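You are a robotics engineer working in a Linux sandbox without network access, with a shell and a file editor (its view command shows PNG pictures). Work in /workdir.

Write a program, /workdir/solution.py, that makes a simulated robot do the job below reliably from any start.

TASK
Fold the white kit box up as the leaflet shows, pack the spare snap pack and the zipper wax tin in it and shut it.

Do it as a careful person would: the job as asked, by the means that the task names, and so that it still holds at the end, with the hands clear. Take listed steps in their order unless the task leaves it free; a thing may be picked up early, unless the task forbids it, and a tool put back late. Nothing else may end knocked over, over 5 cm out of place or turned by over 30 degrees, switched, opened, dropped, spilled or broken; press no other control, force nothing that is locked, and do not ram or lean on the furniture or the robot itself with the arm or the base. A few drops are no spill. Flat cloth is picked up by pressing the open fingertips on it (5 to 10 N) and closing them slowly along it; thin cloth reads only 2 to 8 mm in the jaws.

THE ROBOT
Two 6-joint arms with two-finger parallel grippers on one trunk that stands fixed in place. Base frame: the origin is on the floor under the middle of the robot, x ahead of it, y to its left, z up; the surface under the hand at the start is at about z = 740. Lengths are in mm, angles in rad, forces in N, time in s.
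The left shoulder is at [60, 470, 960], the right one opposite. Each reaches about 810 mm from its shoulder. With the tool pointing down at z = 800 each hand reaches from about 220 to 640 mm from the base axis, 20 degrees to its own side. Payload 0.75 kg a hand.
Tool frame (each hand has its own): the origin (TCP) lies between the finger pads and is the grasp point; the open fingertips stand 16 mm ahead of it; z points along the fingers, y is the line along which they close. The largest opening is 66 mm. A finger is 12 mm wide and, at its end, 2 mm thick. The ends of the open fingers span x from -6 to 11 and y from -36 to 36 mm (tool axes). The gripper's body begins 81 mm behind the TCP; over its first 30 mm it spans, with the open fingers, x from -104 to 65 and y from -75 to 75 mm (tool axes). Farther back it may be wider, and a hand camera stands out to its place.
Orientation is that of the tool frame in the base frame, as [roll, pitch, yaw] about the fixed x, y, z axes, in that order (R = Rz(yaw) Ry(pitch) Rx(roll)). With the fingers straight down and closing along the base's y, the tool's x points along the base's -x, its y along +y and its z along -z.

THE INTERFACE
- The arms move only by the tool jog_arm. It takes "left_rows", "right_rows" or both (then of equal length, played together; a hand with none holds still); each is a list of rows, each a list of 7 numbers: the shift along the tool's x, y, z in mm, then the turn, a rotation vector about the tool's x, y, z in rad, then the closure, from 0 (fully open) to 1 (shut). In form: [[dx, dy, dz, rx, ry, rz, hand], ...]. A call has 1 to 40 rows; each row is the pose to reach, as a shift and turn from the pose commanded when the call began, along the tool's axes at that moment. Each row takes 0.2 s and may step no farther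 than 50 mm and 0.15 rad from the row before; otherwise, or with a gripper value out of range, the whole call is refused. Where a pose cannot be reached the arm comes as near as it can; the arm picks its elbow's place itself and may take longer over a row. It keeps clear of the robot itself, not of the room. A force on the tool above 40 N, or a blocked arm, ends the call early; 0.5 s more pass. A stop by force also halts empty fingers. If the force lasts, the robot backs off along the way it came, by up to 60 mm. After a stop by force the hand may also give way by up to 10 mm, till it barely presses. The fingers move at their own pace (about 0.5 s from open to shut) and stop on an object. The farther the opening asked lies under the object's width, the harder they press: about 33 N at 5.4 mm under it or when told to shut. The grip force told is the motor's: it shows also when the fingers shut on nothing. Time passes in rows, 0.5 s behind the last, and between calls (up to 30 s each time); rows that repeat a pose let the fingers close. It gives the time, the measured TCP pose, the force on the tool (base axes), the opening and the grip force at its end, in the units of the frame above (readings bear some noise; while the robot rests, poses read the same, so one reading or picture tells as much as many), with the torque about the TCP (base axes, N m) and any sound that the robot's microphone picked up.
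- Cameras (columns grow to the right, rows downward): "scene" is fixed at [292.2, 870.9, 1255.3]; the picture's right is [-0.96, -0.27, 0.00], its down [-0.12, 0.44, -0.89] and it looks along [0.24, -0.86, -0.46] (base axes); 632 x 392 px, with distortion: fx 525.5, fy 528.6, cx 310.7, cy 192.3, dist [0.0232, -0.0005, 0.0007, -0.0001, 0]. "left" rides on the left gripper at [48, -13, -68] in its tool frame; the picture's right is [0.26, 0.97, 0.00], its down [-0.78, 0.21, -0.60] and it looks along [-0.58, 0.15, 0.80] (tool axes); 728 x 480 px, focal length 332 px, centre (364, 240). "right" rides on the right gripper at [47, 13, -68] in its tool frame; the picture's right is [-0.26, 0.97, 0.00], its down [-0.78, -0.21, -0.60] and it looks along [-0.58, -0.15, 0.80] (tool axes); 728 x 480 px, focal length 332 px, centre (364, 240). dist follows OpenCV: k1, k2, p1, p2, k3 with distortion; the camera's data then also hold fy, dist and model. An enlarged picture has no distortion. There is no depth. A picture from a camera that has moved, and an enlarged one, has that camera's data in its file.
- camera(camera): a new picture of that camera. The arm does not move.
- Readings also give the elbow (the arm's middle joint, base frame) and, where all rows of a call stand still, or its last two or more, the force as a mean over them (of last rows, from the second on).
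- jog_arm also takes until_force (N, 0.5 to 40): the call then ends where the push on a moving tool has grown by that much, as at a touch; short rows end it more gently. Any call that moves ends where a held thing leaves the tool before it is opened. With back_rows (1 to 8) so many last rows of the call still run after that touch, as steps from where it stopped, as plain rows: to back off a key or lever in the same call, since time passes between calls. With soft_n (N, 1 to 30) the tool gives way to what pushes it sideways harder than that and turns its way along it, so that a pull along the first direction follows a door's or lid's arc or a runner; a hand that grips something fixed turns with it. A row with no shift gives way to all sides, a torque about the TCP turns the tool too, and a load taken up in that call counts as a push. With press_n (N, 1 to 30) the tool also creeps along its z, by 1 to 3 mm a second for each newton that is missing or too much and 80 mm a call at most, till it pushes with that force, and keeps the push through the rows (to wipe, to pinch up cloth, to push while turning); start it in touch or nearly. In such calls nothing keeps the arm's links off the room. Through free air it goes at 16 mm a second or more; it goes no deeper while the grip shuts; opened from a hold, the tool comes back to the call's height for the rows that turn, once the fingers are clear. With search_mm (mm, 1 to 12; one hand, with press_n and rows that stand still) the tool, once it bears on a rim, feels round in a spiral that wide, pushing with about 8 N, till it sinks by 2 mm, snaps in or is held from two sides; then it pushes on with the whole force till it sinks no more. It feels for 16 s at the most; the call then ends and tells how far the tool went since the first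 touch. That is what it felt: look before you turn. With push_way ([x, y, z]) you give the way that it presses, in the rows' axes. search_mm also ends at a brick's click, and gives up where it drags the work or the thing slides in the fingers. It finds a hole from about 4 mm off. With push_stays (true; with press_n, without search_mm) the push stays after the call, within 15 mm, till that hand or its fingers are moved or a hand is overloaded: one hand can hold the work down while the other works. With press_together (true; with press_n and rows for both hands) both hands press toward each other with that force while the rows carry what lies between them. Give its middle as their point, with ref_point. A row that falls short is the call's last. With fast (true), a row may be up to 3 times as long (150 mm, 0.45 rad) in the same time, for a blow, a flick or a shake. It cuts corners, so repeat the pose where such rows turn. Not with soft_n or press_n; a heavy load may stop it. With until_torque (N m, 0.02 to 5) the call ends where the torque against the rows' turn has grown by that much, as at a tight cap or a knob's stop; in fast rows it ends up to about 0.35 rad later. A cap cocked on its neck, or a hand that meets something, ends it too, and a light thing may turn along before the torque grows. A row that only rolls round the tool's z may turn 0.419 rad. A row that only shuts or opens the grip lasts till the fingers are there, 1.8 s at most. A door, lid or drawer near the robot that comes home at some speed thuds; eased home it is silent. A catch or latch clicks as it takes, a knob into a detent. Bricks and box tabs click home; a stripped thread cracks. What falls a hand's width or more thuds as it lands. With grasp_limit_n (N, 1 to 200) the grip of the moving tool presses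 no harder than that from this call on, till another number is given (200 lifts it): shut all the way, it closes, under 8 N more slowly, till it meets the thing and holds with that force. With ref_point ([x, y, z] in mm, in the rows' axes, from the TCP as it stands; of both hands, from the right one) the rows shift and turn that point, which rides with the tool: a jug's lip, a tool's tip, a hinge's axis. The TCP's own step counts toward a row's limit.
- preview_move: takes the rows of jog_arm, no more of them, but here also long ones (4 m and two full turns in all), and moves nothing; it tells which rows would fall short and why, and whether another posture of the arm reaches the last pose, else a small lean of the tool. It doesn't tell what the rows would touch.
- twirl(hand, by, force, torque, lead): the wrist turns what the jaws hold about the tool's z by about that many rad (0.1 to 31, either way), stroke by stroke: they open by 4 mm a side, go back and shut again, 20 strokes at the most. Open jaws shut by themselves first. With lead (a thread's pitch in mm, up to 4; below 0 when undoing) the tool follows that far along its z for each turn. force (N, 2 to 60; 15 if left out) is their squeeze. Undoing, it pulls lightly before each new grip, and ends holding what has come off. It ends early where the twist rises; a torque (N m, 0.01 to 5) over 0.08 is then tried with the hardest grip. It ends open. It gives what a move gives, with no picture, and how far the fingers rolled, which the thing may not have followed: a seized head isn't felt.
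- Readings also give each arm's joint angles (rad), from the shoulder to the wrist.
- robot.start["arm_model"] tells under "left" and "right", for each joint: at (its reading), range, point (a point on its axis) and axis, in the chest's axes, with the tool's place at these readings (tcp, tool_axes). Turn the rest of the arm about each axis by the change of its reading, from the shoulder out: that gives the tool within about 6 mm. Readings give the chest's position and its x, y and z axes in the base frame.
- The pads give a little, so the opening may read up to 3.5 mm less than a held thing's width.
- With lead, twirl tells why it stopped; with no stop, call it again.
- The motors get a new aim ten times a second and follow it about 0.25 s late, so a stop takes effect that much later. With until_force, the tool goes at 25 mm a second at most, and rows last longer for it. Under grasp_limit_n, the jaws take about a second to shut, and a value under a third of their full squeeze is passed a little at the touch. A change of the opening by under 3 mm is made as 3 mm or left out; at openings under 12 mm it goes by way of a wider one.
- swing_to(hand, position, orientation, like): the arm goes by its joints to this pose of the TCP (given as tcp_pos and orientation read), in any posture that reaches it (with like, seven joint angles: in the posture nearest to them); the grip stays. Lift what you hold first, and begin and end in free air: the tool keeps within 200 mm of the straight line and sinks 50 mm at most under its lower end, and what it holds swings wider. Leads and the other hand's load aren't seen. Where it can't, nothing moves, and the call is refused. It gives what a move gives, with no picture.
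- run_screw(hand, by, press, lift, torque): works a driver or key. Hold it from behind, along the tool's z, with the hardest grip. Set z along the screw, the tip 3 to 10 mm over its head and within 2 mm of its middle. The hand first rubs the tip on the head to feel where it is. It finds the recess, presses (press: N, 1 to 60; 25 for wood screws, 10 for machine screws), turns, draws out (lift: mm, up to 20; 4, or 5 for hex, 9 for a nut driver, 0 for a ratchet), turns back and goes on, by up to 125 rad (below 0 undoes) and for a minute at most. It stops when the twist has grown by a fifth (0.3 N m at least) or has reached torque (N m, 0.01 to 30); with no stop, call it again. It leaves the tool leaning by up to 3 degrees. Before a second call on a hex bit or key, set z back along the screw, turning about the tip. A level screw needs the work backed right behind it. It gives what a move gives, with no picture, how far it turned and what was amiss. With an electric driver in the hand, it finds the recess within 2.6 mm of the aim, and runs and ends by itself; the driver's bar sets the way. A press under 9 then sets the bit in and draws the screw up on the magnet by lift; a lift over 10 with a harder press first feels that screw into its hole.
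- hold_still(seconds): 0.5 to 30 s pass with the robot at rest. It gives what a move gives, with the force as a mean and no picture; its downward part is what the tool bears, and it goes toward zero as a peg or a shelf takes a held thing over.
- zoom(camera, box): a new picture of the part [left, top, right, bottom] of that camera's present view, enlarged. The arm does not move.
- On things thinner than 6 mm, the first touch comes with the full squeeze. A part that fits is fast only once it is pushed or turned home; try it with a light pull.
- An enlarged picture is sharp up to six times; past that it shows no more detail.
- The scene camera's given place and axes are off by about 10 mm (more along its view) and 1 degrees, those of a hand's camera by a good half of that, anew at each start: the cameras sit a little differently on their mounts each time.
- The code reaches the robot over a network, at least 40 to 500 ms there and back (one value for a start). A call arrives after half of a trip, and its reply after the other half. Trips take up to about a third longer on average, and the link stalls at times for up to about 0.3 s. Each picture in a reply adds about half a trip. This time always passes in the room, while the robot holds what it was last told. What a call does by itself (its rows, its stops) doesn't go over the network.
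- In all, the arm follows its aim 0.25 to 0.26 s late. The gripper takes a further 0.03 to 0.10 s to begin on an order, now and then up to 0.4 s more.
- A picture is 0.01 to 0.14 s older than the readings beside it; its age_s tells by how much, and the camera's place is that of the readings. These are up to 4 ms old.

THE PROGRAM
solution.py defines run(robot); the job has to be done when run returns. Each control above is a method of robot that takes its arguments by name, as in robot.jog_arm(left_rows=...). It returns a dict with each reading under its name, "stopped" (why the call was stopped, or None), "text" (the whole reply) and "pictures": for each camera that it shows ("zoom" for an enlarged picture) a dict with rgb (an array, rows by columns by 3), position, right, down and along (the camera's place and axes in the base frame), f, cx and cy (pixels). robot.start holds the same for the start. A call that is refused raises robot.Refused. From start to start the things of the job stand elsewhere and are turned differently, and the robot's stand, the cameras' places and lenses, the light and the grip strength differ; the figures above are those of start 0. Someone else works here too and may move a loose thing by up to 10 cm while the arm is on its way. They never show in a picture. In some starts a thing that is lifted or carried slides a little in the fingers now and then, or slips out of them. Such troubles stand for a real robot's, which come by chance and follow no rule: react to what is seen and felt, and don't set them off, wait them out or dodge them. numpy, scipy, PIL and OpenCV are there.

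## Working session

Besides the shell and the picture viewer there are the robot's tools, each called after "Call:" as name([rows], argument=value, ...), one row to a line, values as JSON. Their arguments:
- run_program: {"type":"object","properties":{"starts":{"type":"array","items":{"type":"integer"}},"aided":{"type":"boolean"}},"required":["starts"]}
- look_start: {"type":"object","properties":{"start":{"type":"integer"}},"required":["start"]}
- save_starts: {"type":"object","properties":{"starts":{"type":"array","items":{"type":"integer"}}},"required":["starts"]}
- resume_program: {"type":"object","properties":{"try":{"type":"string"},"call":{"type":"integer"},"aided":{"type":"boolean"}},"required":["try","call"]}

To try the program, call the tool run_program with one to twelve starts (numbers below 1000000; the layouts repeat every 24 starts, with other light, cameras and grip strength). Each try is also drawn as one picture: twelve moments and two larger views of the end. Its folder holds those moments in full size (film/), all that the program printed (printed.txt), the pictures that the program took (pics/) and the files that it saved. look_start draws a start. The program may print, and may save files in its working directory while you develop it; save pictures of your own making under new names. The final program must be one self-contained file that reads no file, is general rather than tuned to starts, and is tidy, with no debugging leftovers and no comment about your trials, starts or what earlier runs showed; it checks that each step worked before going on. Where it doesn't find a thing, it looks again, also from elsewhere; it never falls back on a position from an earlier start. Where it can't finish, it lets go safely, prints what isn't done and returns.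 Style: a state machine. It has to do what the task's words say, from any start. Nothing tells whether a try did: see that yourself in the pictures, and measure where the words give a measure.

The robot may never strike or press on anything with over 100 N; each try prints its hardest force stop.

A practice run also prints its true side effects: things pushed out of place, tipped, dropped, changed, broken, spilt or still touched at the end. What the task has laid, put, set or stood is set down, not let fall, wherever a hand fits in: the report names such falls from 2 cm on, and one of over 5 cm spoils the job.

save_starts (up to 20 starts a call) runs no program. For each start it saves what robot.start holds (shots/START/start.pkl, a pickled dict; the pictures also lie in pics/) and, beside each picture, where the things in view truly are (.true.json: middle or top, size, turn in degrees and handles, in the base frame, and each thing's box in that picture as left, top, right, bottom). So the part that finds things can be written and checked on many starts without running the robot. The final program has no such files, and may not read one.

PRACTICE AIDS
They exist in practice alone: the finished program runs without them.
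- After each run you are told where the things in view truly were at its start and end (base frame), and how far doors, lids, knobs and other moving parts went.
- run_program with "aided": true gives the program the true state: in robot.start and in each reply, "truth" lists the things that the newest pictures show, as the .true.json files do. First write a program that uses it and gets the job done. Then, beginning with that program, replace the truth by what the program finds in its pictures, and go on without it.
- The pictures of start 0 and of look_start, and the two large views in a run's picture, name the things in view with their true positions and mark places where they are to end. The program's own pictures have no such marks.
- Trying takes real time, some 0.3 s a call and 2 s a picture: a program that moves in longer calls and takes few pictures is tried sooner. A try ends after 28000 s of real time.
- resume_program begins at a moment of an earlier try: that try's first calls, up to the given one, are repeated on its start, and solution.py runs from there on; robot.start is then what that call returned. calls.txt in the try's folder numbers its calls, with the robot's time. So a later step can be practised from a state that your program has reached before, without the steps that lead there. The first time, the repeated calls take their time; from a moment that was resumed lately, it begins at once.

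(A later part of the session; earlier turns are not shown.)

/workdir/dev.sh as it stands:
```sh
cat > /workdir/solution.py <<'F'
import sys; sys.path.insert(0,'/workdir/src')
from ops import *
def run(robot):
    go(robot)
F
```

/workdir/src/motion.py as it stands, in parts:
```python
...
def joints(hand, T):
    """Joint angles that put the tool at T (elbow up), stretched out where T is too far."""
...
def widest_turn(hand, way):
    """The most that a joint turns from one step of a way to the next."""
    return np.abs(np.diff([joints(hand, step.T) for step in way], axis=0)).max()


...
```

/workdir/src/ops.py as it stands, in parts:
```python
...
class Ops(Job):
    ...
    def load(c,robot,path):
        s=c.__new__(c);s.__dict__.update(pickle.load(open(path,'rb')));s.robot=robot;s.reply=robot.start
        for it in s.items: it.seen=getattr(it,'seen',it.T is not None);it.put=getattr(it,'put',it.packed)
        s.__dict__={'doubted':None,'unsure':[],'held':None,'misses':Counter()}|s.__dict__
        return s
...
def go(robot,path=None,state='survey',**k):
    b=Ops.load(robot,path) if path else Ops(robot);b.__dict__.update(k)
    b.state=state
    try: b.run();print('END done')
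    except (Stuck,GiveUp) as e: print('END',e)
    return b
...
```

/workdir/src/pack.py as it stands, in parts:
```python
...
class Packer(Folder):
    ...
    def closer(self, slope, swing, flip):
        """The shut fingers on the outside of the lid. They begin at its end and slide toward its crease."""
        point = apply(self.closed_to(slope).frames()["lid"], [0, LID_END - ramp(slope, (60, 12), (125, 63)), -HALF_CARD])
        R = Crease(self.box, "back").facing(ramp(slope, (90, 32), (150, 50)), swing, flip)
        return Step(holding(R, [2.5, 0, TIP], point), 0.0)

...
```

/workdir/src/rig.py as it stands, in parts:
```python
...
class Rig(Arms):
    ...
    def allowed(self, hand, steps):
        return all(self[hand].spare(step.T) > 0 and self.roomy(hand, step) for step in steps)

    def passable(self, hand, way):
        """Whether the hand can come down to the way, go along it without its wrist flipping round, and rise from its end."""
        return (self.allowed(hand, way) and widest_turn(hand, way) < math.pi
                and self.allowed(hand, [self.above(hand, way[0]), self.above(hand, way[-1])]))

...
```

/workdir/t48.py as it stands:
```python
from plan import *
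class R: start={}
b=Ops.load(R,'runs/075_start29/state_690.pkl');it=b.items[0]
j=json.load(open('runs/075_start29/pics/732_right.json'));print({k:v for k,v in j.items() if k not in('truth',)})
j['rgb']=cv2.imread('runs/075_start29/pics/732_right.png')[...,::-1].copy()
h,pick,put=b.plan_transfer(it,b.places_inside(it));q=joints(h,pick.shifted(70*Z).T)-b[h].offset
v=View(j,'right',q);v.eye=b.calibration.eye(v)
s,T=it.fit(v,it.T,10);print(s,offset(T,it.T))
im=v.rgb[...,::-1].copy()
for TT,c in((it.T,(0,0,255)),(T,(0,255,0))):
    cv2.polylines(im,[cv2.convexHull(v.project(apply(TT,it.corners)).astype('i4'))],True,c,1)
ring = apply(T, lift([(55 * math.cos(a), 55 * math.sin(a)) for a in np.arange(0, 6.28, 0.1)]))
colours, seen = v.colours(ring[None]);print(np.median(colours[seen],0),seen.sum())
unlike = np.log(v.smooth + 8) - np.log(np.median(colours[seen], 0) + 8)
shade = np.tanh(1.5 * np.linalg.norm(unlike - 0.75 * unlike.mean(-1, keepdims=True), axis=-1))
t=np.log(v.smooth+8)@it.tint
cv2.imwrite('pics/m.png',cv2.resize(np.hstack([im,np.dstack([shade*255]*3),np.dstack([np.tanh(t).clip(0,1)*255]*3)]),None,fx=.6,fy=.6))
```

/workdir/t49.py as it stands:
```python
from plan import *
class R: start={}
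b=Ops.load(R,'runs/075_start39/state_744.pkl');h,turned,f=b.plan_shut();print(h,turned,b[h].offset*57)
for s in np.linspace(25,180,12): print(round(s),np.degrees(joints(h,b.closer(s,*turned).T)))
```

```bash
cd /workdir && ls runs | tail -30; ls runs/075_start39 | head -30; grep -n "joint 6" -B12 -A8 runs/075_start39/log.txt | cut -c1-260 | head -60; python t49.py; python t48.py
```

```text
066_start47
066_start5015
067_start46
068_start46
069_start46
070_start100009
070_start100012
070_start100014
070_start100018
070_start100020
070_start100024
070_start100026
070_start100027
070_start100029
070_start100030
071_start110
071_start62
071_start86
072_start14
073_start62
073_start86
074_start110
074_start134
074_start62
075_start24
075_start26
075_start27
075_start29
075_start31
075_start39
calls.txt
film
film.png
log.txt
looks.pkl
pics
printed.txt
solution.py
state_101.pkl
state_162.pkl
state_178.pkl
state_202.pkl
state_230.pkl
state_258.pkl
state_286.pkl
state_344.pkl
state_360.pkl
state_37.pkl
state_389.pkl
state_404.pkl
state_420.pkl
state_461.pkl
state_487.pkl
state_528.pkl
state_53.pkl
state_544.pkl
state_568.pkl
state_594.pkl
state_633.pkl
state_663.pkl
256-look #726 t=1445 front=90 top=90 inner=89 back=39 flap=60 w-=99 w+=97 est:  fit 0.12 moved [0. 0. 0.] tilt 0 true-est [51.2  3.3  9. ]
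257-look #731 t=1445 front=90 top=90 inner=89 back=39 flap=60 w-=99 w+=97 est:  fit 0.66 moved [ 0.1 -0.1 -0. ] tilt 0 true-est [1.9 1.2 0.7]
258-    items [1. 2.] [ 0. -0.]
259-#== state lower call 731
260-#-- lowering the lid 2 call 731
261-    confirm 172 0.35 [ 2.6 -0.6  0.9]
262-While lowering the lid: the box seems to have been moved.
263-#-- getting on with lowering the lid 2 call 735
264-look #744 t=1489 front=90 top=90 inner=89 back=39 flap=60 w-=99 w+=97 est:  fit 0.69 moved [-0.1  0.   0. ] tilt 0 true-est [2.  1.2 0.7]
265-    items [1. 1.] [ 0. -1.]
266-#== state lower call 744
267-#-- lowering the lid 3 call 744
268:  ! 754 ['left hand out of reach, approached as far as the arm can: row 34 (row 34: joint 6 at its end (1 is at the shoulder); short by 6.0 mm and 0.035 rad)']
269-While lowering the lid: a finger was stopped.
270-#-- getting on with lowering the lid 3 call 754
271-  ~ 757 zipper wax tin [353.0, -73.0, 758.0] -> [358.0, -85.0, 752.0] tilt 180
272:  ! 757 ['left hand out of reach, approached as far as the arm can: row 1 (row 1: joint 6 at its end (1 is at the shoulder); short by 14.0 mm and 0.0 rad)']
273:  ! 759 ['left hand out of reach, approached as far as the arm can: row 1 (row 1: joint 6 at its end (1 is at the shoulder); short by 21.0 mm and 0.017 rad)']
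274-While lowering the lid: an arm was stopped on its way.
275-#-- getting on with lowering the lid 4 call 759
276:  ! 762 ['left hand out of reach, approached as far as the arm can: row 1 (row 1: joint 6 at its end (1 is at the shoulder); short by 11.0 mm and 0.0 rad)']
277:  ! 764 ['left hand out of reach, approached as far as the arm can: row 2 (row 2: joint 6 at its end (1 is at the shoulder); short by 32.0 mm and 0.052 rad)']
278-While lowering the lid: an arm was stopped on its way.
279-#-- getting on with lowering the lid 5 call 764
280:  ! 767 ['left hand out of reach, approached as far as the arm can: row 1 (row 1: joint 6 at its end (1 is at the shoulder); short by 11.0 mm and 0.0 rad)']
281-look #773 t=1560 front=90 top=90 inner=90 back=44 lid=11 flap=60 w-=99 w+=97 est: lid=0 fit 0.22 moved [0. 0. 0.] tilt 0 true-est [  7.  -10.8   1.7]
282-look #778 t=1560 front=90 top=90 inner=90 back=44 lid=11 flap=60 w-=99 w+=97 est: lid=0 fit 0.14 moved [0. 0. 0.] tilt 0 true-est [ 3.  -4.8  7.8]
283-look #787 t=1577 front=90 top=90 inner=90 back=44 lid=11 flap=60 w-=99 w+=97 est: lid=0 fit 0.36 moved [0. 0. 0.] tilt 0 true-est [1.4 0.9 0.9]
284-look #796 t=1590 front=90 top=90 inner=90 back=44 lid=11 flap=60 w-=99 w+=97 est: lid=0 fit 0.15 moved [0. 0. 0.] tilt 0 true-est [-0.4 -5.6  7.5]
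285-look #805 t=1606 front=90 top=90 inner=90 back=44 lid=11 flap=60 w-=99 w+=97 est: lid=0 fit 0.20 moved [0. 0. 0.] tilt 0 true-est [-18.3  55.7   3.5]
286-look #814 t=1620 front=90 top=90 inner=90 back=44 lid=11 flap=60 w-=99 w+=97 est: lid=0 fit 0.10 moved [0. 0. 0.] tilt 0 true-est [-239.4 -215.8   48.6]
287-look #823 t=1633 front=90 top=90 inner=90 back=44 lid=11 flap=60 w-=99 w+=97 est: lid=0 fit 0.12 moved [0. 0. 0.] tilt 0 true-est [ 1.6 -5.3  8.5]
288-look #832 t=1648 front=90 top=90 inner=90 back=44 lid=11 flap=60 w-=99 w+=97 est: lid=0 fit 0.30 moved [0. 0. 0.] tilt 0 true-est [1.4 0.9 0.9]
left (0, -90) [-2.4  0.7 -0.8  5.  -0.8  5.8]
25 [ -39.5   22.5  142.2 -143.    45.3   79.3]
39 [ -41.8   16.2  138.8 -138.9   37.2   70.9]
53 [ -44.3   13.5  133.3 -134.    30.4   62.3]
67 [ -47.    15.   125.9 -129.8   25.3   55.2]
81 [ -49.2   19.4  118.1 -127.5   21.9   50.8]
95 [ -51.1   24.4  109.9 -120.2   17.9   42. ]
110 [-52.4  28.5 102.8 -98.5  13.8  19.6]
124 [-53.2  31.8  97.7 -72.9  12.8  -6.3]
138 [-53.9  34.8  91.7 -45.2  15.3 -34.3]
152 [-54.6  37.9  86.2 -30.5  19.3 -49.2]
166 [-54.7  40.3  84.7 -31.6  18.5 -48.2]
180 [-54.8  42.3  84.2 -33.9  17.3 -45.8]
{'position': [415.4, -221.4, 878.9], 'right': [-0.7023, 0.7057, 0.0945], 'down': [0.4661, 0.3554, 0.8102], 'along': [0.5382, 0.613, -0.5785], 'f': 331.6, 'cx': 364.0, 'cy': 240.0, 'age_s': 0.128}
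0.6722689075630253 [-1.2 -0.1 -0.   0.  -0.  -0. ]
[87.1 74.6 67.9] 40[ WARN:0@0.513] global loadsave.cpp:1063 imwrite_ Unsupported depth image for selected encoder is fallbacked to CV_8U.
```

```bash
cd /workdir && sed -n 745,760p runs/075_start39/calls.txt | cut -c1-300; ls runs/075_start39/pics | tail -5; grep -n "joint . at its end\|out of reach" runs/0[67]*/log.txt | cut -c1-220 | awk -F: '{print $1}' | sort | uniq -c; cat src/dev.py | head -40
```

```text
745 1493.2 s jog_arm
746 1502.3 s jog_arm
747 1508.3 s jog_arm
748 1510.6 s jog_arm
749 1511.7 s jog_arm
750 1512.8 s jog_arm
751 1514.5 s jog_arm
752 1515.5 s jog_arm
753 1516.7 s jog_arm
754 1524.4 s jog_arm
755 1525.8 s jog_arm
756 1527.2 s jog_arm
757 1528.3 s jog_arm
758 1532.6 s jog_arm
759 1534.2 s jog_arm
760 1535.5 s jog_arm
940_zoom.png
941_left.json
941_left.png
942_right.json
942_right.png
      4 runs/062_start42/log.txt
     16 runs/062_start47/log.txt
     17 runs/066_start5015/log.txt
      5 runs/071_start110/log.txt
      5 runs/071_start62/log.txt
      5 runs/071_start86/log.txt
      3 runs/074_start110/log.txt
      1 runs/074_start134/log.txt
      1 runs/074_start62/log.txt
      6 runs/075_start39/log.txt
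from base import *
from kin0 import *
import time, pickle
np.set_printoptions(precision=1,suppress=True,linewidth=200)
def rd(r,h): return pose(Rotation.from_euler('xyz',r[h+'_orientation']).as_matrix(),r[h+'_tcp_pos'])
class Bot:
    def __init__(s,robot):
        s.robot=robot;s.r=robot.start
        s.cmd={h:rd(s.r,h) for h in SH}
        if s.r['time_s']<.1:
            for h in SH: s.cmd[h][:3,:3]=np.diag([-1.,1,-1])
        s.grip={h:(1. if s.r[h+'_finger_gap']<10 else 0.) for h in SH}
        s.truth={};s.upd(s.r)
    def upd(s,r):
        for t in r.get('truth') or []: s.truth[t['name'].replace('white kit box ','')]=t
    def T(s,h): return rd(s.r,h)
    def go(s,step=30,turn=0.14,hold=0,grip={},verbose=True,**kw):
        paths={h:kw.pop(h) for h in list(kw) if h in SH}
        for h in paths:
            if not isinstance(paths[h],list): paths[h]=[paths[h]]
        s.grip.update(grip)
        n=len(next(iter(paths.values())));seq={h:[] for h in paths};prev={h:s.cmd[h] for h in paths}
        for i in range(n):
            k=1
            for h in paths:
                D=inv(prev[h])@paths[h][i]
                k=max(k,math.ceil(np.linalg.norm(D[:3,3])/step),math.ceil(np.linalg.norm(rotvec(D[:3,:3]))/turn))
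            for h in paths:
                seq[h]+=[blend(prev[h],paths[h][i],(j+1)/k) for j in range(k)];prev[h]=paths[h][i]
        for h in paths: seq[h]+=[seq[h][-1]]*hold
        N=len(seq[h])
        for a in range(0,N,40):
            rows={}
            for h in paths:
                rows[h+'_rows']=[[*map(float,D[:3,3]),*map(float,rotvec(D[:3,:3])),s.grip[h]] for D in (inv(s.cmd[h])@T for T in seq[h][a:a+40])]
                s.cmd[h]=seq[h][a:a+40][-1]
            t=time.time();s.r=s.robot.jog_arm(**rows,**kw);s.upd(s.r)
            pickle.dump(dict(cmd=dict(s.cmd),r={k:v for k,v in s.r.items() if k!='pictures'},kw=kw),open('log.pkl','ab'))
            if verbose:
                for h in paths:
```

```bash
cd /workdir && grep -h "out of reach" runs/06[26]*/log.txt runs/07[14]*/log.txt | cut -c1-200 | sed 's/row [0-9]*/row/g; s/short by.*//; s/! [0-9]*//' | sort | uniq -c; grep -n -m3 "out of reach" -B6 runs/066_start5015/log.txt runs/062_start47/log.txt | cut -c1-230 | head -50; cat runs/075_start39/pics/941_left.json; cat mock.py
```

```text
     15    ["left hand out of reach, approached as far as the arm can: row (row: the arm would meet the robot's body; 
      3    ['left hand out of reach, approached as far as the arm can: row (row: joint 6 at its end (1 is at the shoulder); 
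     18    ['left hand out of reach, approached as far as the arm can: row (row: the arm would meet the other arm; 
      2    ['right hand out of reach, approached as far as the arm can: row (row: the arm is stretched; 
     13    ['right hand out of reach, approached as far as the arm can: row (row: the arm would meet the other arm; 
      4 In state pack: the spare snap pack is out of reach.
      2 While raising the sides: the spare snap pack is out of reach.
runs/066_start5015/log.txt-7-#slide [315.8  50. ] -89
runs/066_start5015/log.txt-8-    confirm 500 0.98 [ 0.1  0.5 -0. ]
runs/066_start5015/log.txt-9-look #52 t=105  est:  fit 0.93 moved [33.8 -0.4  8.8] tilt 0 true-est [-3.8 -5.  -1. ]
runs/066_start5015/log.txt-10-    items [-7. -9.] [-6. -7.]
runs/066_start5015/log.txt-11-#slide [315.8  50. ] -89
runs/066_start5015/log.txt-12-    confirm 490 0.96 [-0.7  0.5  0.1]
runs/066_start5015/log.txt:13:  ! 64 ['right hand out of reach, approached as far as the arm can: row 1 (row 1: the arm would meet the other arm; short by 4.0 mm and 0.0 rad)']
runs/066_start5015/log.txt:14:  ! 65 ['left hand out of reach, approached as far as the arm can: row 4 (row 4: the arm would meet the other arm; short by 18.0 mm and 0.07 rad)']
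runs/066_start5015/log.txt-15-look #69 t=129  est:  fit 0.18 moved [0. 0. 0.] tilt 0 true-est [ 19.3 -25.9  17. ]
runs/066_start5015/log.txt-16-look #74 t=129  est:  fit 0.95 moved [-0.4 -0.1 -0. ] tilt 0 true-est [-3.7 -4.1 -0.7]
runs/066_start5015/log.txt-17-    items [-7. -9.] [-6. -7.]
runs/066_start5015/log.txt-18-  holder right [21. -9.] pitch 50
runs/066_start5015/log.txt:19:  ! 76 ['right hand out of reach, approached as far as the arm can: row 1 (row 1: the arm would meet the other arm; short by 35.0 mm and 0.035 rad)']
--
runs/062_start47/log.txt-8-    confirm 355 0.98 [ 0.   0.1 -0. ]
runs/062_start47/log.txt-9-look #53 t=112  est:  fit 0.12 moved [0. 0. 0.] tilt 0 true-est [33.8 -5.   9.1]
runs/062_start47/log.txt-10-look #58 t=112  est:  fit 0.97 moved [ 1.   0.6 -0.1] tilt 0 true-est [-4.  -3.9 -0.3]
runs/062_start47/log.txt-11-    items [-6. -3.] [-8. -5.]
runs/062_start47/log.txt-12-#slide [315.1  50. ] -90
runs/062_start47/log.txt-13-    confirm 438 0.87 [-1.5  0.4 -0.1]
runs/062_start47/log.txt:14:  ! 69 ['right hand out of reach, approached as far as the arm can: row 2 (row 2: the arm would meet the other arm; short by 33.0 mm and 0.017 rad)']
runs/062_start47/log.txt:15:  ! 70 ['left hand out of reach, approached as far as the arm can: row 3 (row 3: the arm would meet the other arm; short by 3.0 mm and 0.017 rad)']
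runs/062_start47/log.txt-16-look #74 t=141  est:  fit 0.12 moved [0. 0. 0.] tilt 0 true-est [ 28.  -25.   22.6]
runs/062_start47/log.txt-17-look #79 t=141  est:  fit 0.82 moved [-0.6 -0.2 -0. ] tilt 0 true-est [-2.  -2.3 -0.6]
runs/062_start47/log.txt-18-    items [-4. -7.] [-6. -5.]
runs/062_start47/log.txt-19-  holder right [ 16. -10.] pitch 58
runs/062_start47/log.txt:20:  ! 81 ['right hand out of reach, approached as far as the arm can: row 1 (row 1: the arm would meet the other arm; short by 6.0 mm and 0.052 rad)']
{"position": [280.9, 281.0, 1047.8], "right": [0.6541, 0.7357, -0.1754], "down": [0.5606, -0.3158, 0.7655], "along": [0.5079, -0.599, -0.619], "f": 331.6, "cx": 364.0, "cy": 240.0, "age_s": 0.09}"""kinematic dry run: python mock.py start   (pictures are those of the start; Dev.mock=True; calibrate is skipped)"""
import os;os.environ['OMP_NUM_THREADS']=os.environ['OPENBLAS_NUM_THREADS']='1'
import sys,pickle,json,glob,runpy,copy; sys.path.insert(0,'/workdir/src')
from ops import *
import rig
class Refused(Exception):pass
class Fake:
    Refused=Refused
    def __init__(s,n):
        d=pickle.load(open(f'/workdir/shots/{n}/start.pkl','rb'));s.pics=d['pictures']
        s.truth=json.load(open(glob.glob(f'/workdir/shots/{n}/pics/*scene*.true.json')[0]))['things']
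        s.T={h:pose(Rotation.from_euler('xyz',d[h+'_orientation']).as_matrix(),d[h+'_tcp_pos']) for h in HANDS};s.gap={h:66. for h in HANDS};s.t=0;s.n=0
        s.start=dict(s.rep(),pictures=s.pics)
    def rep(s):
        r=dict(time_s=s.t,stopped=None,text='',truth=s.truth,pictures={})
        for h in HANDS:
            r.update({h+'_tcp_pos':s.T[h][:3,3].tolist(),h+'_orientation':Rotation.from_matrix(s.T[h][:3,:3]).as_euler('xyz').tolist(),h+'_finger_gap':max(s.gap[h],47 if getattr(s,'limit',200)<100 else 1.8),h+'_ft_force':[0,0,0],h+'_finger_force':0})
        return r
    def jog_arm(s,left_rows=None,right_rows=None,**k):
        rows={h:r for h,r in zip(HANDS,(left_rows,right_rows)) if r};T0=dict(s.T);s.limit=k.get('grasp_limit_n',getattr(s,'limit',200));s.n+=1;warn={}
        N=len(next(iter(rows.values())));assert 1<=N<=40
        for i in range(N):
            for h,r in rows.items():
                T=T0[h]@pose(rot(r[i][3:6]),r[i][:3]);D=inv(s.T[h])@T;assert 0<=r[i][6]<=1
                assert np.linalg.norm(D[:3,3])<=50 and np.linalg.norm(rotvec(D[:3,:3]))<=.15
                q0=joints(h,s.T[h]);s.T[h]=T;s.gap[h]=66*(1-r[i][6]);q=joints(h,T)
                if (q<JOINT_LOW).any() or (q>JOINT_HIGH).any() or np.abs(forward(h,q)-T).max()>.5 or np.abs(q-q0).max()>.6: warn[h+' limit']=q.round(2).tolist()
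                if q[4]<.12: warn[h+' singular']=q.round(2).tolist()
                p=hand_points(h,Step(T,s.gap[h]))
                if ((p[:,0]<182)&(p[:,2]<836)).any(): warn[h+' stand']=1
                if np.linalg.norm((p-SHOULDER[h])[:,:2],axis=1).min()<135: warn[h+' shoulder']=round(np.linalg.norm((p-SHOULDER[h])[:,:2],axis=1).min())
                if hasattr(Fake,'room') and Fake.room.depth(p).max()>Fake.room.back: warn[h+' back']=round(Fake.room.depth(p).max()-Fake.room.back)
            g=clearance('left',Step(s.T['left'],s.gap['left']),hand_points('right',Step(s.T['right'],s.gap['right'])))
            if g<warn.get('hands',5): warn['hands']=round(g,1)
        s.t+=N*.2+.5
        key=tuple(sorted(warn))
        if warn and key!=getattr(s,'last',None):
            import traceback;print('WARN call',s.n,warn,[f.name for f in traceback.extract_stack()[-7:-2]])
        if warn or s.n>getattr(s,'lastn',0)+3: s.last=key
        if warn: s.lastn=s.n
        return s.rep()
    def hold_still(s,seconds): s.t+=seconds;s.n+=1;return s.rep()
    def camera(s,camera): s.n+=1;return dict(stopped=None,text='taken',truth=s.truth,pictures={camera:s.pics[camera]})
    def zoom(s,camera,box): s.n+=1;return dict(stopped=None,text='taken',truth=s.truth,pictures={'zoom':s.pics[camera]})
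import motion;motion.trailing=lambda h,T:(np.zeros(6),np.zeros(6));motion.STIFFNESS=motion.STIFFNESS*1e6
Ops.mock=True
def load(c,robot,path):
    s=c.__new__(c);s.__dict__.update(pickle.load(open(path,'rb')));s.robot=robot;s.views=[];s.reply=robot.start;Fake.room=s.room
    for h in HANDS: robot.T[h]=s[h].told;robot.gap[h]=s[h].gap;s[h].aim=Step(s[h].told,s[h].gap)
    return s
Ops.load=classmethod(load)
import builtins;P=builtins.print
builtins.print=lambda *x,**k:P(*x,**{'end':'\n' if '-v' in sys.argv else ' ',**k}) if 'file' in k or '-v' in sys.argv or (x and str(x[0]).startswith(('WARN','While','#c','#s','#f','END'))) else None
import functools
for n in [int(a) for a in sys.argv[1:] if a!='-v'] or [20]:
    def calibrate(s):
        s.calibration.misfits=0
        s.box=Box(pickle.load(open('/workdir/scenes.pkl','rb'))[n][1]);s.room=Fake.room=pickle.load(open('/workdir/rooms.pkl','rb'))[n];s.park(*HANDS)
        for h in HANDS:
            for st in s.viewpoints(h,4): s.travel(**{h:st})
            s.park(h)
    Rig.calibrate=calibrate
    F=Fake(n);t=time.time()
    try: runpy.run_path('/workdir/solution.py')['run'](F);P(n,'ok',F.n,'calls',round(F.t),'s; cpu',round(time.time()-t))
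    except (Stuck,GiveUp) as e: P(n,'STUCK',e)
```

```bash
cd /workdir && cp solution.py keep/fault_stub.py && cat solution.py && cat > solution.py <<'F'
import sys; sys.path.insert(0,'/workdir/src')
from ops import *
t0=Ops.take
def take(s,r):
    r=t0(s,r)
    if 'left_joint angles' in r: print('   J',s.n,np.degrees(r['left_joint angles']),np.degrees(s['left'].q))
    return r
Ops.take=take
def run(robot):
    print(np.degrees(robot.start['left_joint angles']), robot.start.keys())
    go(robot,'/workdir/runs/075_start39/state_744.pkl','lower',cap=800)
F
```

```text
import sys; sys.path.insert(0,'/workdir/src')
from ops import *
import ops
RNG=np.random.default_rng(int(time.time()*1000)%100000)
done=set()
def approach(s,**goals):
    key=s.state
    if key in('sides','ears','roll','wings','back','lower') and key not in done and not any(s[h].push.any() for h in HANDS):
        done.add(key);a=RNG.uniform(0,6.28);d=RNG.uniform(40,100);D=turn_about(s.box.T[:3,3],Z*RNG.uniform(-15,15)*RAD);D[:2,3]+=d*np.array([math.cos(a),math.sin(a)])
        s.box=Box(D@s.box.T,s.box.angles);print('#inject',key,round(d),round(a/RAD))
        s.rise(*goals);s.travel(**{h:s.above(h,g) for h,g in goals.items()});s.confirm();print('  ! UNDETECTED');raise Stuck('undetected')
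    Job.approach(s,**goals)
def carry_item(s,way,speed):
    hand,item,_=s.held
    if speed==150 and item.name not in done:
        done.add(item.name);k=max(1,int(len(way)*RNG.choice([0.1,0.4,0.7,1.0])));s.move(speed,True,**{hand:way[:k]});print('#inject slip',item.name,k,len(way),s[hand].tip)
        s.grip(hand,item.width+8);s.grip(hand,0);way=way[k-1:]
    Job.carry_item(s,way,speed)
Ops.approach=approach;Ops.carry_item=carry_item
def run(robot):
    go(robot)
```

Call:
resume_program(try="075_start39", call=744, aided=true)

```text
start 39: the program ran to its end; ended at 1572 s after 44 calls; force stops 0; side effects: none; picture: runs/076_start39/film.png
truly, at the start (base frame, mm): white kit box middle [457.0, 19.0, 741.0], turned 12.0 degrees; spare snap pack middle [515.0, -270.0, 749.0], turned -14.0 degrees; white kit box inside top [457.0, 21.0, 743.0], turned 12.0 degrees; zipper wax tin middle [335.0, -247.0, 749.0], turned 66.0 degrees; white kit box left front ear middle [365.0, -95.0, 741.0], turned to -0.0 degrees (shut 90.0, open 0.0); white kit box left back ear middle [326.0, 86.0, 741.0], turned to 0.0 degrees (shut 90.0, open 0.0); white kit box left side middle [345.0, -4.0, 741.0], turned to 0.0 degrees (shut 90.0, open 0.0); white kit box inner wall middle [489.0, -133.0, 741.0], turned to -0.0 degrees (shut 90.0, open 0.0); white kit box wall top middle [483.0, -103.0, 741.0], turned to -0.0 degrees (shut 90.0, open 0.0); white kit box left lid wing middle [318.0, 180.0, 741.0], turned to 0.0 degrees (shut 90.0, open 0.0); white kit box front wall middle [476.0, -73.0, 741.0], turned to -0.0 degrees (shut 90.0, open 0.0); white kit box back wall middle [437.0, 112.0, 741.0], turned to -0.0 degrees (shut 90.0, open 0.0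); white kit box lid middle [419.0, 199.0, 741.0], turned to 0.0 degrees (shut 90.0, open 0.0); white kit box lid flap middle [401.0, 281.0, 741.0], turned to 0.0 degrees (shut 90.0, open 0.0); white kit box right front ear middle [588.0, -48.0, 741.0], turned to -0.0 degrees (shut 90.0, open 0.0); white kit box right back ear middle [549.0, 134.0, 741.0], turned to 0.0 degrees (shut 90.0, open 0.0)
truly, at the end (base frame, mm): white kit box middle [390.0, -61.0, 741.0], turned 20.0 degrees; white kit box wall top middle [412.0, -121.0, 797.0], turned to 90.0 degrees (shut 90.0, open 0.0); white kit box left front ear middle [358.0, -141.0, 769.0], turned to 89.6 degrees (shut 90.0, open 0.0); white kit box front wall middle [413.0, -124.0, 769.0], turned to 89.5 degrees (shut 90.0, open 0.0); white kit box inner wall middle [411.0, -117.0, 769.0], turned to 89.3 degrees (shut 90.0, open 0.0); white kit box left side middle [309.0, -91.0, 769.0], turned to 90.2 degrees (shut 90.0, open 0.0); white kit box left lid wing middle [314.0, -84.0, 773.0], turned to 98.7 degrees (shut 90.0, open 0.0); white kit box lid flap middle [409.0, -113.0, 767.0], turned to 84.6 degrees (shut 90.0, open 0.0); white kit box lid middle [387.0, -55.0, 793.0], turned to 95.2 degrees (shut 90.0, open 0.0); white kit box right front ear middle [466.0, -101.0, 769.0], turned to 89.6 degrees (shut 90.0, open 0.0); white kit box back wall middle [367.0, 2.0, 769.0], turned to 87.9 degrees (shut 90.0, open 0.0); white kit box right back ear middle [422.0, 18.0, 769.0], turned to 89.5 degrees (shut 90.0, open 0.0); white kit box right lid wing middle [463.0, -29.0, 773.0], turned to 96.4 degrees (shut 90.0, open 0.0); white kit box right side middle [471.0, -31.0, 769.0], turned to 89.8 degrees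 (shut 90.0, open 0.0); blue window panel middle [385.0, 565.0, 753.0], turned -90.0 degrees; kit box leaflet middle [727.0, 201.0, 873.0], turned -88.0 degrees
truly, parts that move: white kit box left front ear turns from 90 (shut) to 0 (open) degrees: -0 at the start, -55 to 156.7 on the way, 89.6 at the end; white kit box left back ear turns from 90 (shut) to 0 (open) degrees: 0 at the start, -55 to 160.2 on the way, 89.5 at the end; white kit box left side turns from 90 (shut) to 0 (open) degrees: 0 at the start, 0 to 153.8 on the way, 90.2 at the end; white kit box inner wall turns from 90 (shut) to 0 (open) degrees: -0 at the start, -0 to 100.2 on the way, 89.3 at the end; white kit box wall top turns from 90 (shut) to 0 (open) degrees: -0 at the start, -0.1 to 97.6 on the way, 90 at the end; white kit box left lid wing turns from 90 (shut) to 0 (open) degrees: 0 at the start, 0 to 168 on the way, 98.7 at the end; white kit box front wall turns from 90 (shut) to 0 (open) degrees: -0 at the start, -0.3 to 90.4 on the way, 89.5 at the end; white kit box back wall turns from 90 (shut) to 0 (open) degrees: -0 at the start, -2.4 to 90.6 on the way, 87.9 at the end
```

```bash
cd /workdir && cut -c1-230 runs/076_start39/log.txt | grep -v probe | head -40
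```

```text
[ 36.1  -7.1   0.  112.1  13.2  62.  -23.9] dict_keys(['stopped', 'text', 'time_s', 'left_tcp_pos', 'left_orientation', 'left_ft_force', 'left_torque', 'left_finger_gap', 'left_finger_force', 'left_joint angles', 'left_elbow', 'ri
#== state lower call 744
#-- lowering the lid 3 call 744
   J 745 [ 36.1  -7.1   0.  112.   13.2  62.  -23.9] [-36.1  -7.2 112.  -13.3  62.   23.9]
   J 746 [ 33.4 -10.1   0.  145.6 109.9  30.1 -30.6] [ -33.4  -10.1  145.6 -109.9   30.1   30.6]
   J 747 [ 32.   20.9   0.  147.9 145.2  50.3 -76.3] [ -32.    20.9  147.9 -145.1   50.2   76.2]
   J 748 [ 33.4  21.5   0.  148.5 146.5  50.4 -76.7] [ -33.4   21.5  148.6 -146.6   50.5   76.7]
   J 749 [ 33.   20.9   0.  147.9 145.1  49.8 -75.7] [ -33.    20.9  147.9 -145.2   49.9   75.7]
   J 750 [ 37.2  23.    0.  143.2 149.5  47.2 -74.8] [ -37.2   23.   143.2 -149.6   47.2   74.8]
   J 751 [ 37.3  23.1   0.  143.  149.4  47.1 -74.6] [ -37.2   23.   143.  -149.3   47.    74.4]
   J 752 [ 37.2  23.1   0.  143.  149.4  47.1 -74.6] [ -37.2   23.1  143.1 -149.4   47.2   74.6]
   J 753 [52.1 36.7  0.  87.6 37.3 20.3 53.3] [-52.1  36.6  87.6 -37.1  20.3 -53.5]
   J 755 [52.1 36.8  0.  87.5 37.1 20.3 53.3] [-52.1  36.8  87.5 -37.2  20.2 -53.3]
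#== state tuck call 755
#-- tucking the flap in 1 call 755
look #758 t=1517 front=90 top=90 inner=89 back=90 lid=57 flap=60 w-=99 w+=97 est: back=92 lid=56 fit 0.67 moved [ 0.1 -1.8 -0.4] tilt 0 true-est [2.9 1.  1.1]
   J 759 [52.1 37.   0.  87.3 37.1 20.4 53.3] [-52.1  36.9  87.4 -36.9  20.3 -53.6]
   J 760 [52.1 37.   0.  87.3 37.1 20.4 53.3] [-52.1  37.   87.4 -37.2  20.3 -53.2]
   J 762 [52.1 37.   0.  87.2 37.1 20.4 53.3] [-52.1  37.   87.3 -37.1  20.3 -53.3]
   J 764 [52.2 38.8  0.  85.3 37.1 20.4 52.8] [-52.2  38.8  85.3 -37.   20.4 -53. ]
   J 766 [52.1 38.9  0.  85.1 37.  20.6 52.7] [-52.2  38.9  85.2 -37.   20.5 -52.6]
   J 768 [52.2 39.   0.  85.  36.7 20.7 52.6] [-52.2  39.   85.  -36.5  20.6 -52.8]
   J 770 [52.1 39.6  0.  84.9 36.1 21.  53. ] [-52.2  39.5  85.  -36.   20.8 -53.2]
   J 772 [52.3 41.   0.  85.2 36.4 20.9 52.5] [-52.3  41.   85.2 -36.3  20.9 -52.7]
    flap inside True front=90 top=90 inner=89 back=88 lid=93 flap=87 w-=99 w+=96
#== state shut call 773
   J 774 [52.6 42.3  0.  84.1 40.5 19.  49.7] [-52.6  42.2  84.1 -40.5  19.  -49.8]
   J 776 [52.7 42.3  0.  84.5 40.  18.1 50.3] [-52.7  42.3  84.5 -39.9  18.1 -50.5]
   J 778 [52.7 42.3  0.  84.6 39.7 18.1 50.7] [-52.7  42.2  84.6 -39.5  18.1 -51. ]
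   J 779 [52.5 41.1  0.  84.4 37.1 19.7 53.6] [-52.5  41.   84.5 -37.2  19.6 -53.6]
   J 780 [52.5 41.1  0.  84.4 37.1 19.7 53.6] [-52.5  41.   84.4 -36.7  19.7 -54. ]
   J 781 [52.4 41.   0.  84.3 37.1 19.7 53.6] [-52.5  40.9  84.3 -36.9  19.7 -53.8]
   J 782 [52.4 39.   0.  84.1 34.2 21.7 56.7] [-52.4  39.   84.2 -34.   21.7 -57. ]
   J 783 [ 35.6  -7.2   0.  113.   13.4  61.5 -24.7] [-35.6  -7.3 113.  -13.5  61.4  24.7]
   J 784 [ 35.5  -7.4   0.  113.1  13.4  61.7 -24.8] [-35.5  -7.4 113.1 -13.4  61.6  24.8]
look #788 t=1570 front=90 top=90 inner=89 back=88 lid=95 flap=85 w-=99 w+=96 est: back=88 lid=92 flap=95 fit 0.77 moved [-0.5  4.7 -0.3] tilt 0 true-est [1.4 1.3 0.5]
    items None None
END done
```

```bash
cd /workdir && cat > t49.py <<'F'
from plan import *
class R: start={}
b=Ops.load(R,'runs/075_start39/state_744.pkl');h='left'
for turned in [(0,90),(0,-90)]:
    way=[b.closer(s,*turned) for s in np.linspace(25,180,12)]
    print(turned,b.allowed(h,way),b.passable(h,way),widest_turn(h,way))
    for st in way: print(np.degrees(joints(h,st.T)))
F
python t49.py
```

```text
(0, 90) True False 5.814751290792294
[ -40.5   22.4  142.7 -144.4   45.4 -100.2]
[ -42.7   16.   139.3 -140.4   37.1 -108.3]
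[ -45.2   13.2  133.8 -135.6   30.2 -116.7]
[ -47.8   14.7  126.4 -131.4   25.  -123.7]
[ -50.    19.2  118.5 -129.2   21.7 -128. ]
[ -51.8   24.2  110.3 -121.9   17.6 -136.7]
[ -53.    28.3  103.2 -100.    13.3 -159.3]
[-53.8  31.6  98.1 -73.4  12.3 173.9]
[-54.5  34.6  92.1 -44.8  14.9 144.9]
[-55.1  37.7  86.6 -29.9  18.9 129.8]
[-55.3  40.1  85.1 -31.   18.1 130.9]
[-55.4  42.1  84.6 -33.3  16.8 133.3]
(0, -90) True True 0.48881020477510617
[ -39.5   22.5  142.2 -143.    45.3   79.3]
[ -41.8   16.2  138.8 -138.9   37.2   70.9]
[ -44.3   13.5  133.3 -134.    30.4   62.3]
[ -47.    15.   125.9 -129.8   25.3   55.2]
[ -49.2   19.4  118.1 -127.5   21.9   50.8]
[ -51.1   24.4  109.9 -120.2   17.9   42. ]
[-52.4  28.5 102.8 -98.5  13.8  19.6]
[-53.2  31.8  97.7 -72.9  12.8  -6.3]
[-53.9  34.8  91.7 -45.2  15.3 -34.3]
[-54.6  37.9  86.2 -30.5  19.3 -49.2]
[-54.7  40.3  84.7 -31.6  18.5 -48.2]
[-54.8  42.3  84.2 -33.9  17.3 -45.8]
```

```bash
cd /workdir && sh dev.sh && cat mockall.sh && time (W=3000 ./mockall.sh 14 $(seq 0 13) $(seq 15 23) | grep -o "WARN[^]]*\]\|END.*\|While[^.]*")
```

```text
#!/bin/bash
# mockall.sh starts...
cd /workdir; printf '%s\n' "$@" | xargs -P2 -I{} sh -c 'python mock.py {} > /tmp/mock_{}.txt 2>&1'; for n in "$@"; do sed 's/#//g; s/\. */ /g' /tmp/mock_$n.txt | cut -c1-${W:-700}; done
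WARN call 416 {'left back': 1} ['transfer', 'transfer', 'approach', 'travel', 'move']
END done 14 ok 448 calls 1015 s; cpu 125
END done 0 ok 340 calls 790 s; cpu 8
END done 1 ok 340 calls 787 s; cpu 12
END done 2 ok 348 calls 798 s; cpu 13
END done 3 ok 342 calls 803 s; cpu 12
END done 4 ok 359 calls 835 s; cpu 13
END done 5 ok 343 calls 789 s; cpu 12
END done 6 ok 352 calls 822 s; cpu 13
END done 7 ok 341 calls 802 s; cpu 12
WARN call 308 {'right back': 1} ['fetch', 'fetch', 'approach', 'travel', 'move']
END done 8 ok 350 calls 809 s; cpu 12
END done 9 ok 340 calls 801 s; cpu 12
WARN call 315 {'right back': 15} ['fetch', 'fetch', 'approach', 'travel', 'move']
END done 10 ok 357 calls 817 s; cpu 11
END done 11 ok 338 calls 773 s; cpu 13
WARN call 138 {'right stand': 1} ['ears', 'fold_ear', 'approach', 'place', 'move']
END done 12 ok 349 calls 803 s; cpu 14
END done 13 ok 349 calls 811 s; cpu 13
END done 15 ok 341 calls 805 s; cpu 12
END done 16 ok 350 calls 801 s; cpu 13
END done 17 ok 340 calls 799 s; cpu 10
WARN call 319 {'right back': 23} ['fetch', 'fetch', 'approach', 'travel', 'move']
END done 18 ok 361 calls 836 s; cpu 11
WARN call 130 {'right stand': 1} ['ears', 'fold_ear', 'approach', 'place', 'move']
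END done 19 ok 341 calls 794 s; cpu 12
END done 20 ok 340 calls 783 s; cpu 11
WARN call 308 {'right back': 1} ['fetch', 'fetch', 'approach', 'travel', 'move']
END done 21 ok 350 calls 818 s; cpu 13
END done 22 ok 341 calls 789 s; cpu 13
END done 23 ok 351 calls 815 s; cpu 13
real	3m31.557s
user	6m47.853s
sys	0m2.474s
```

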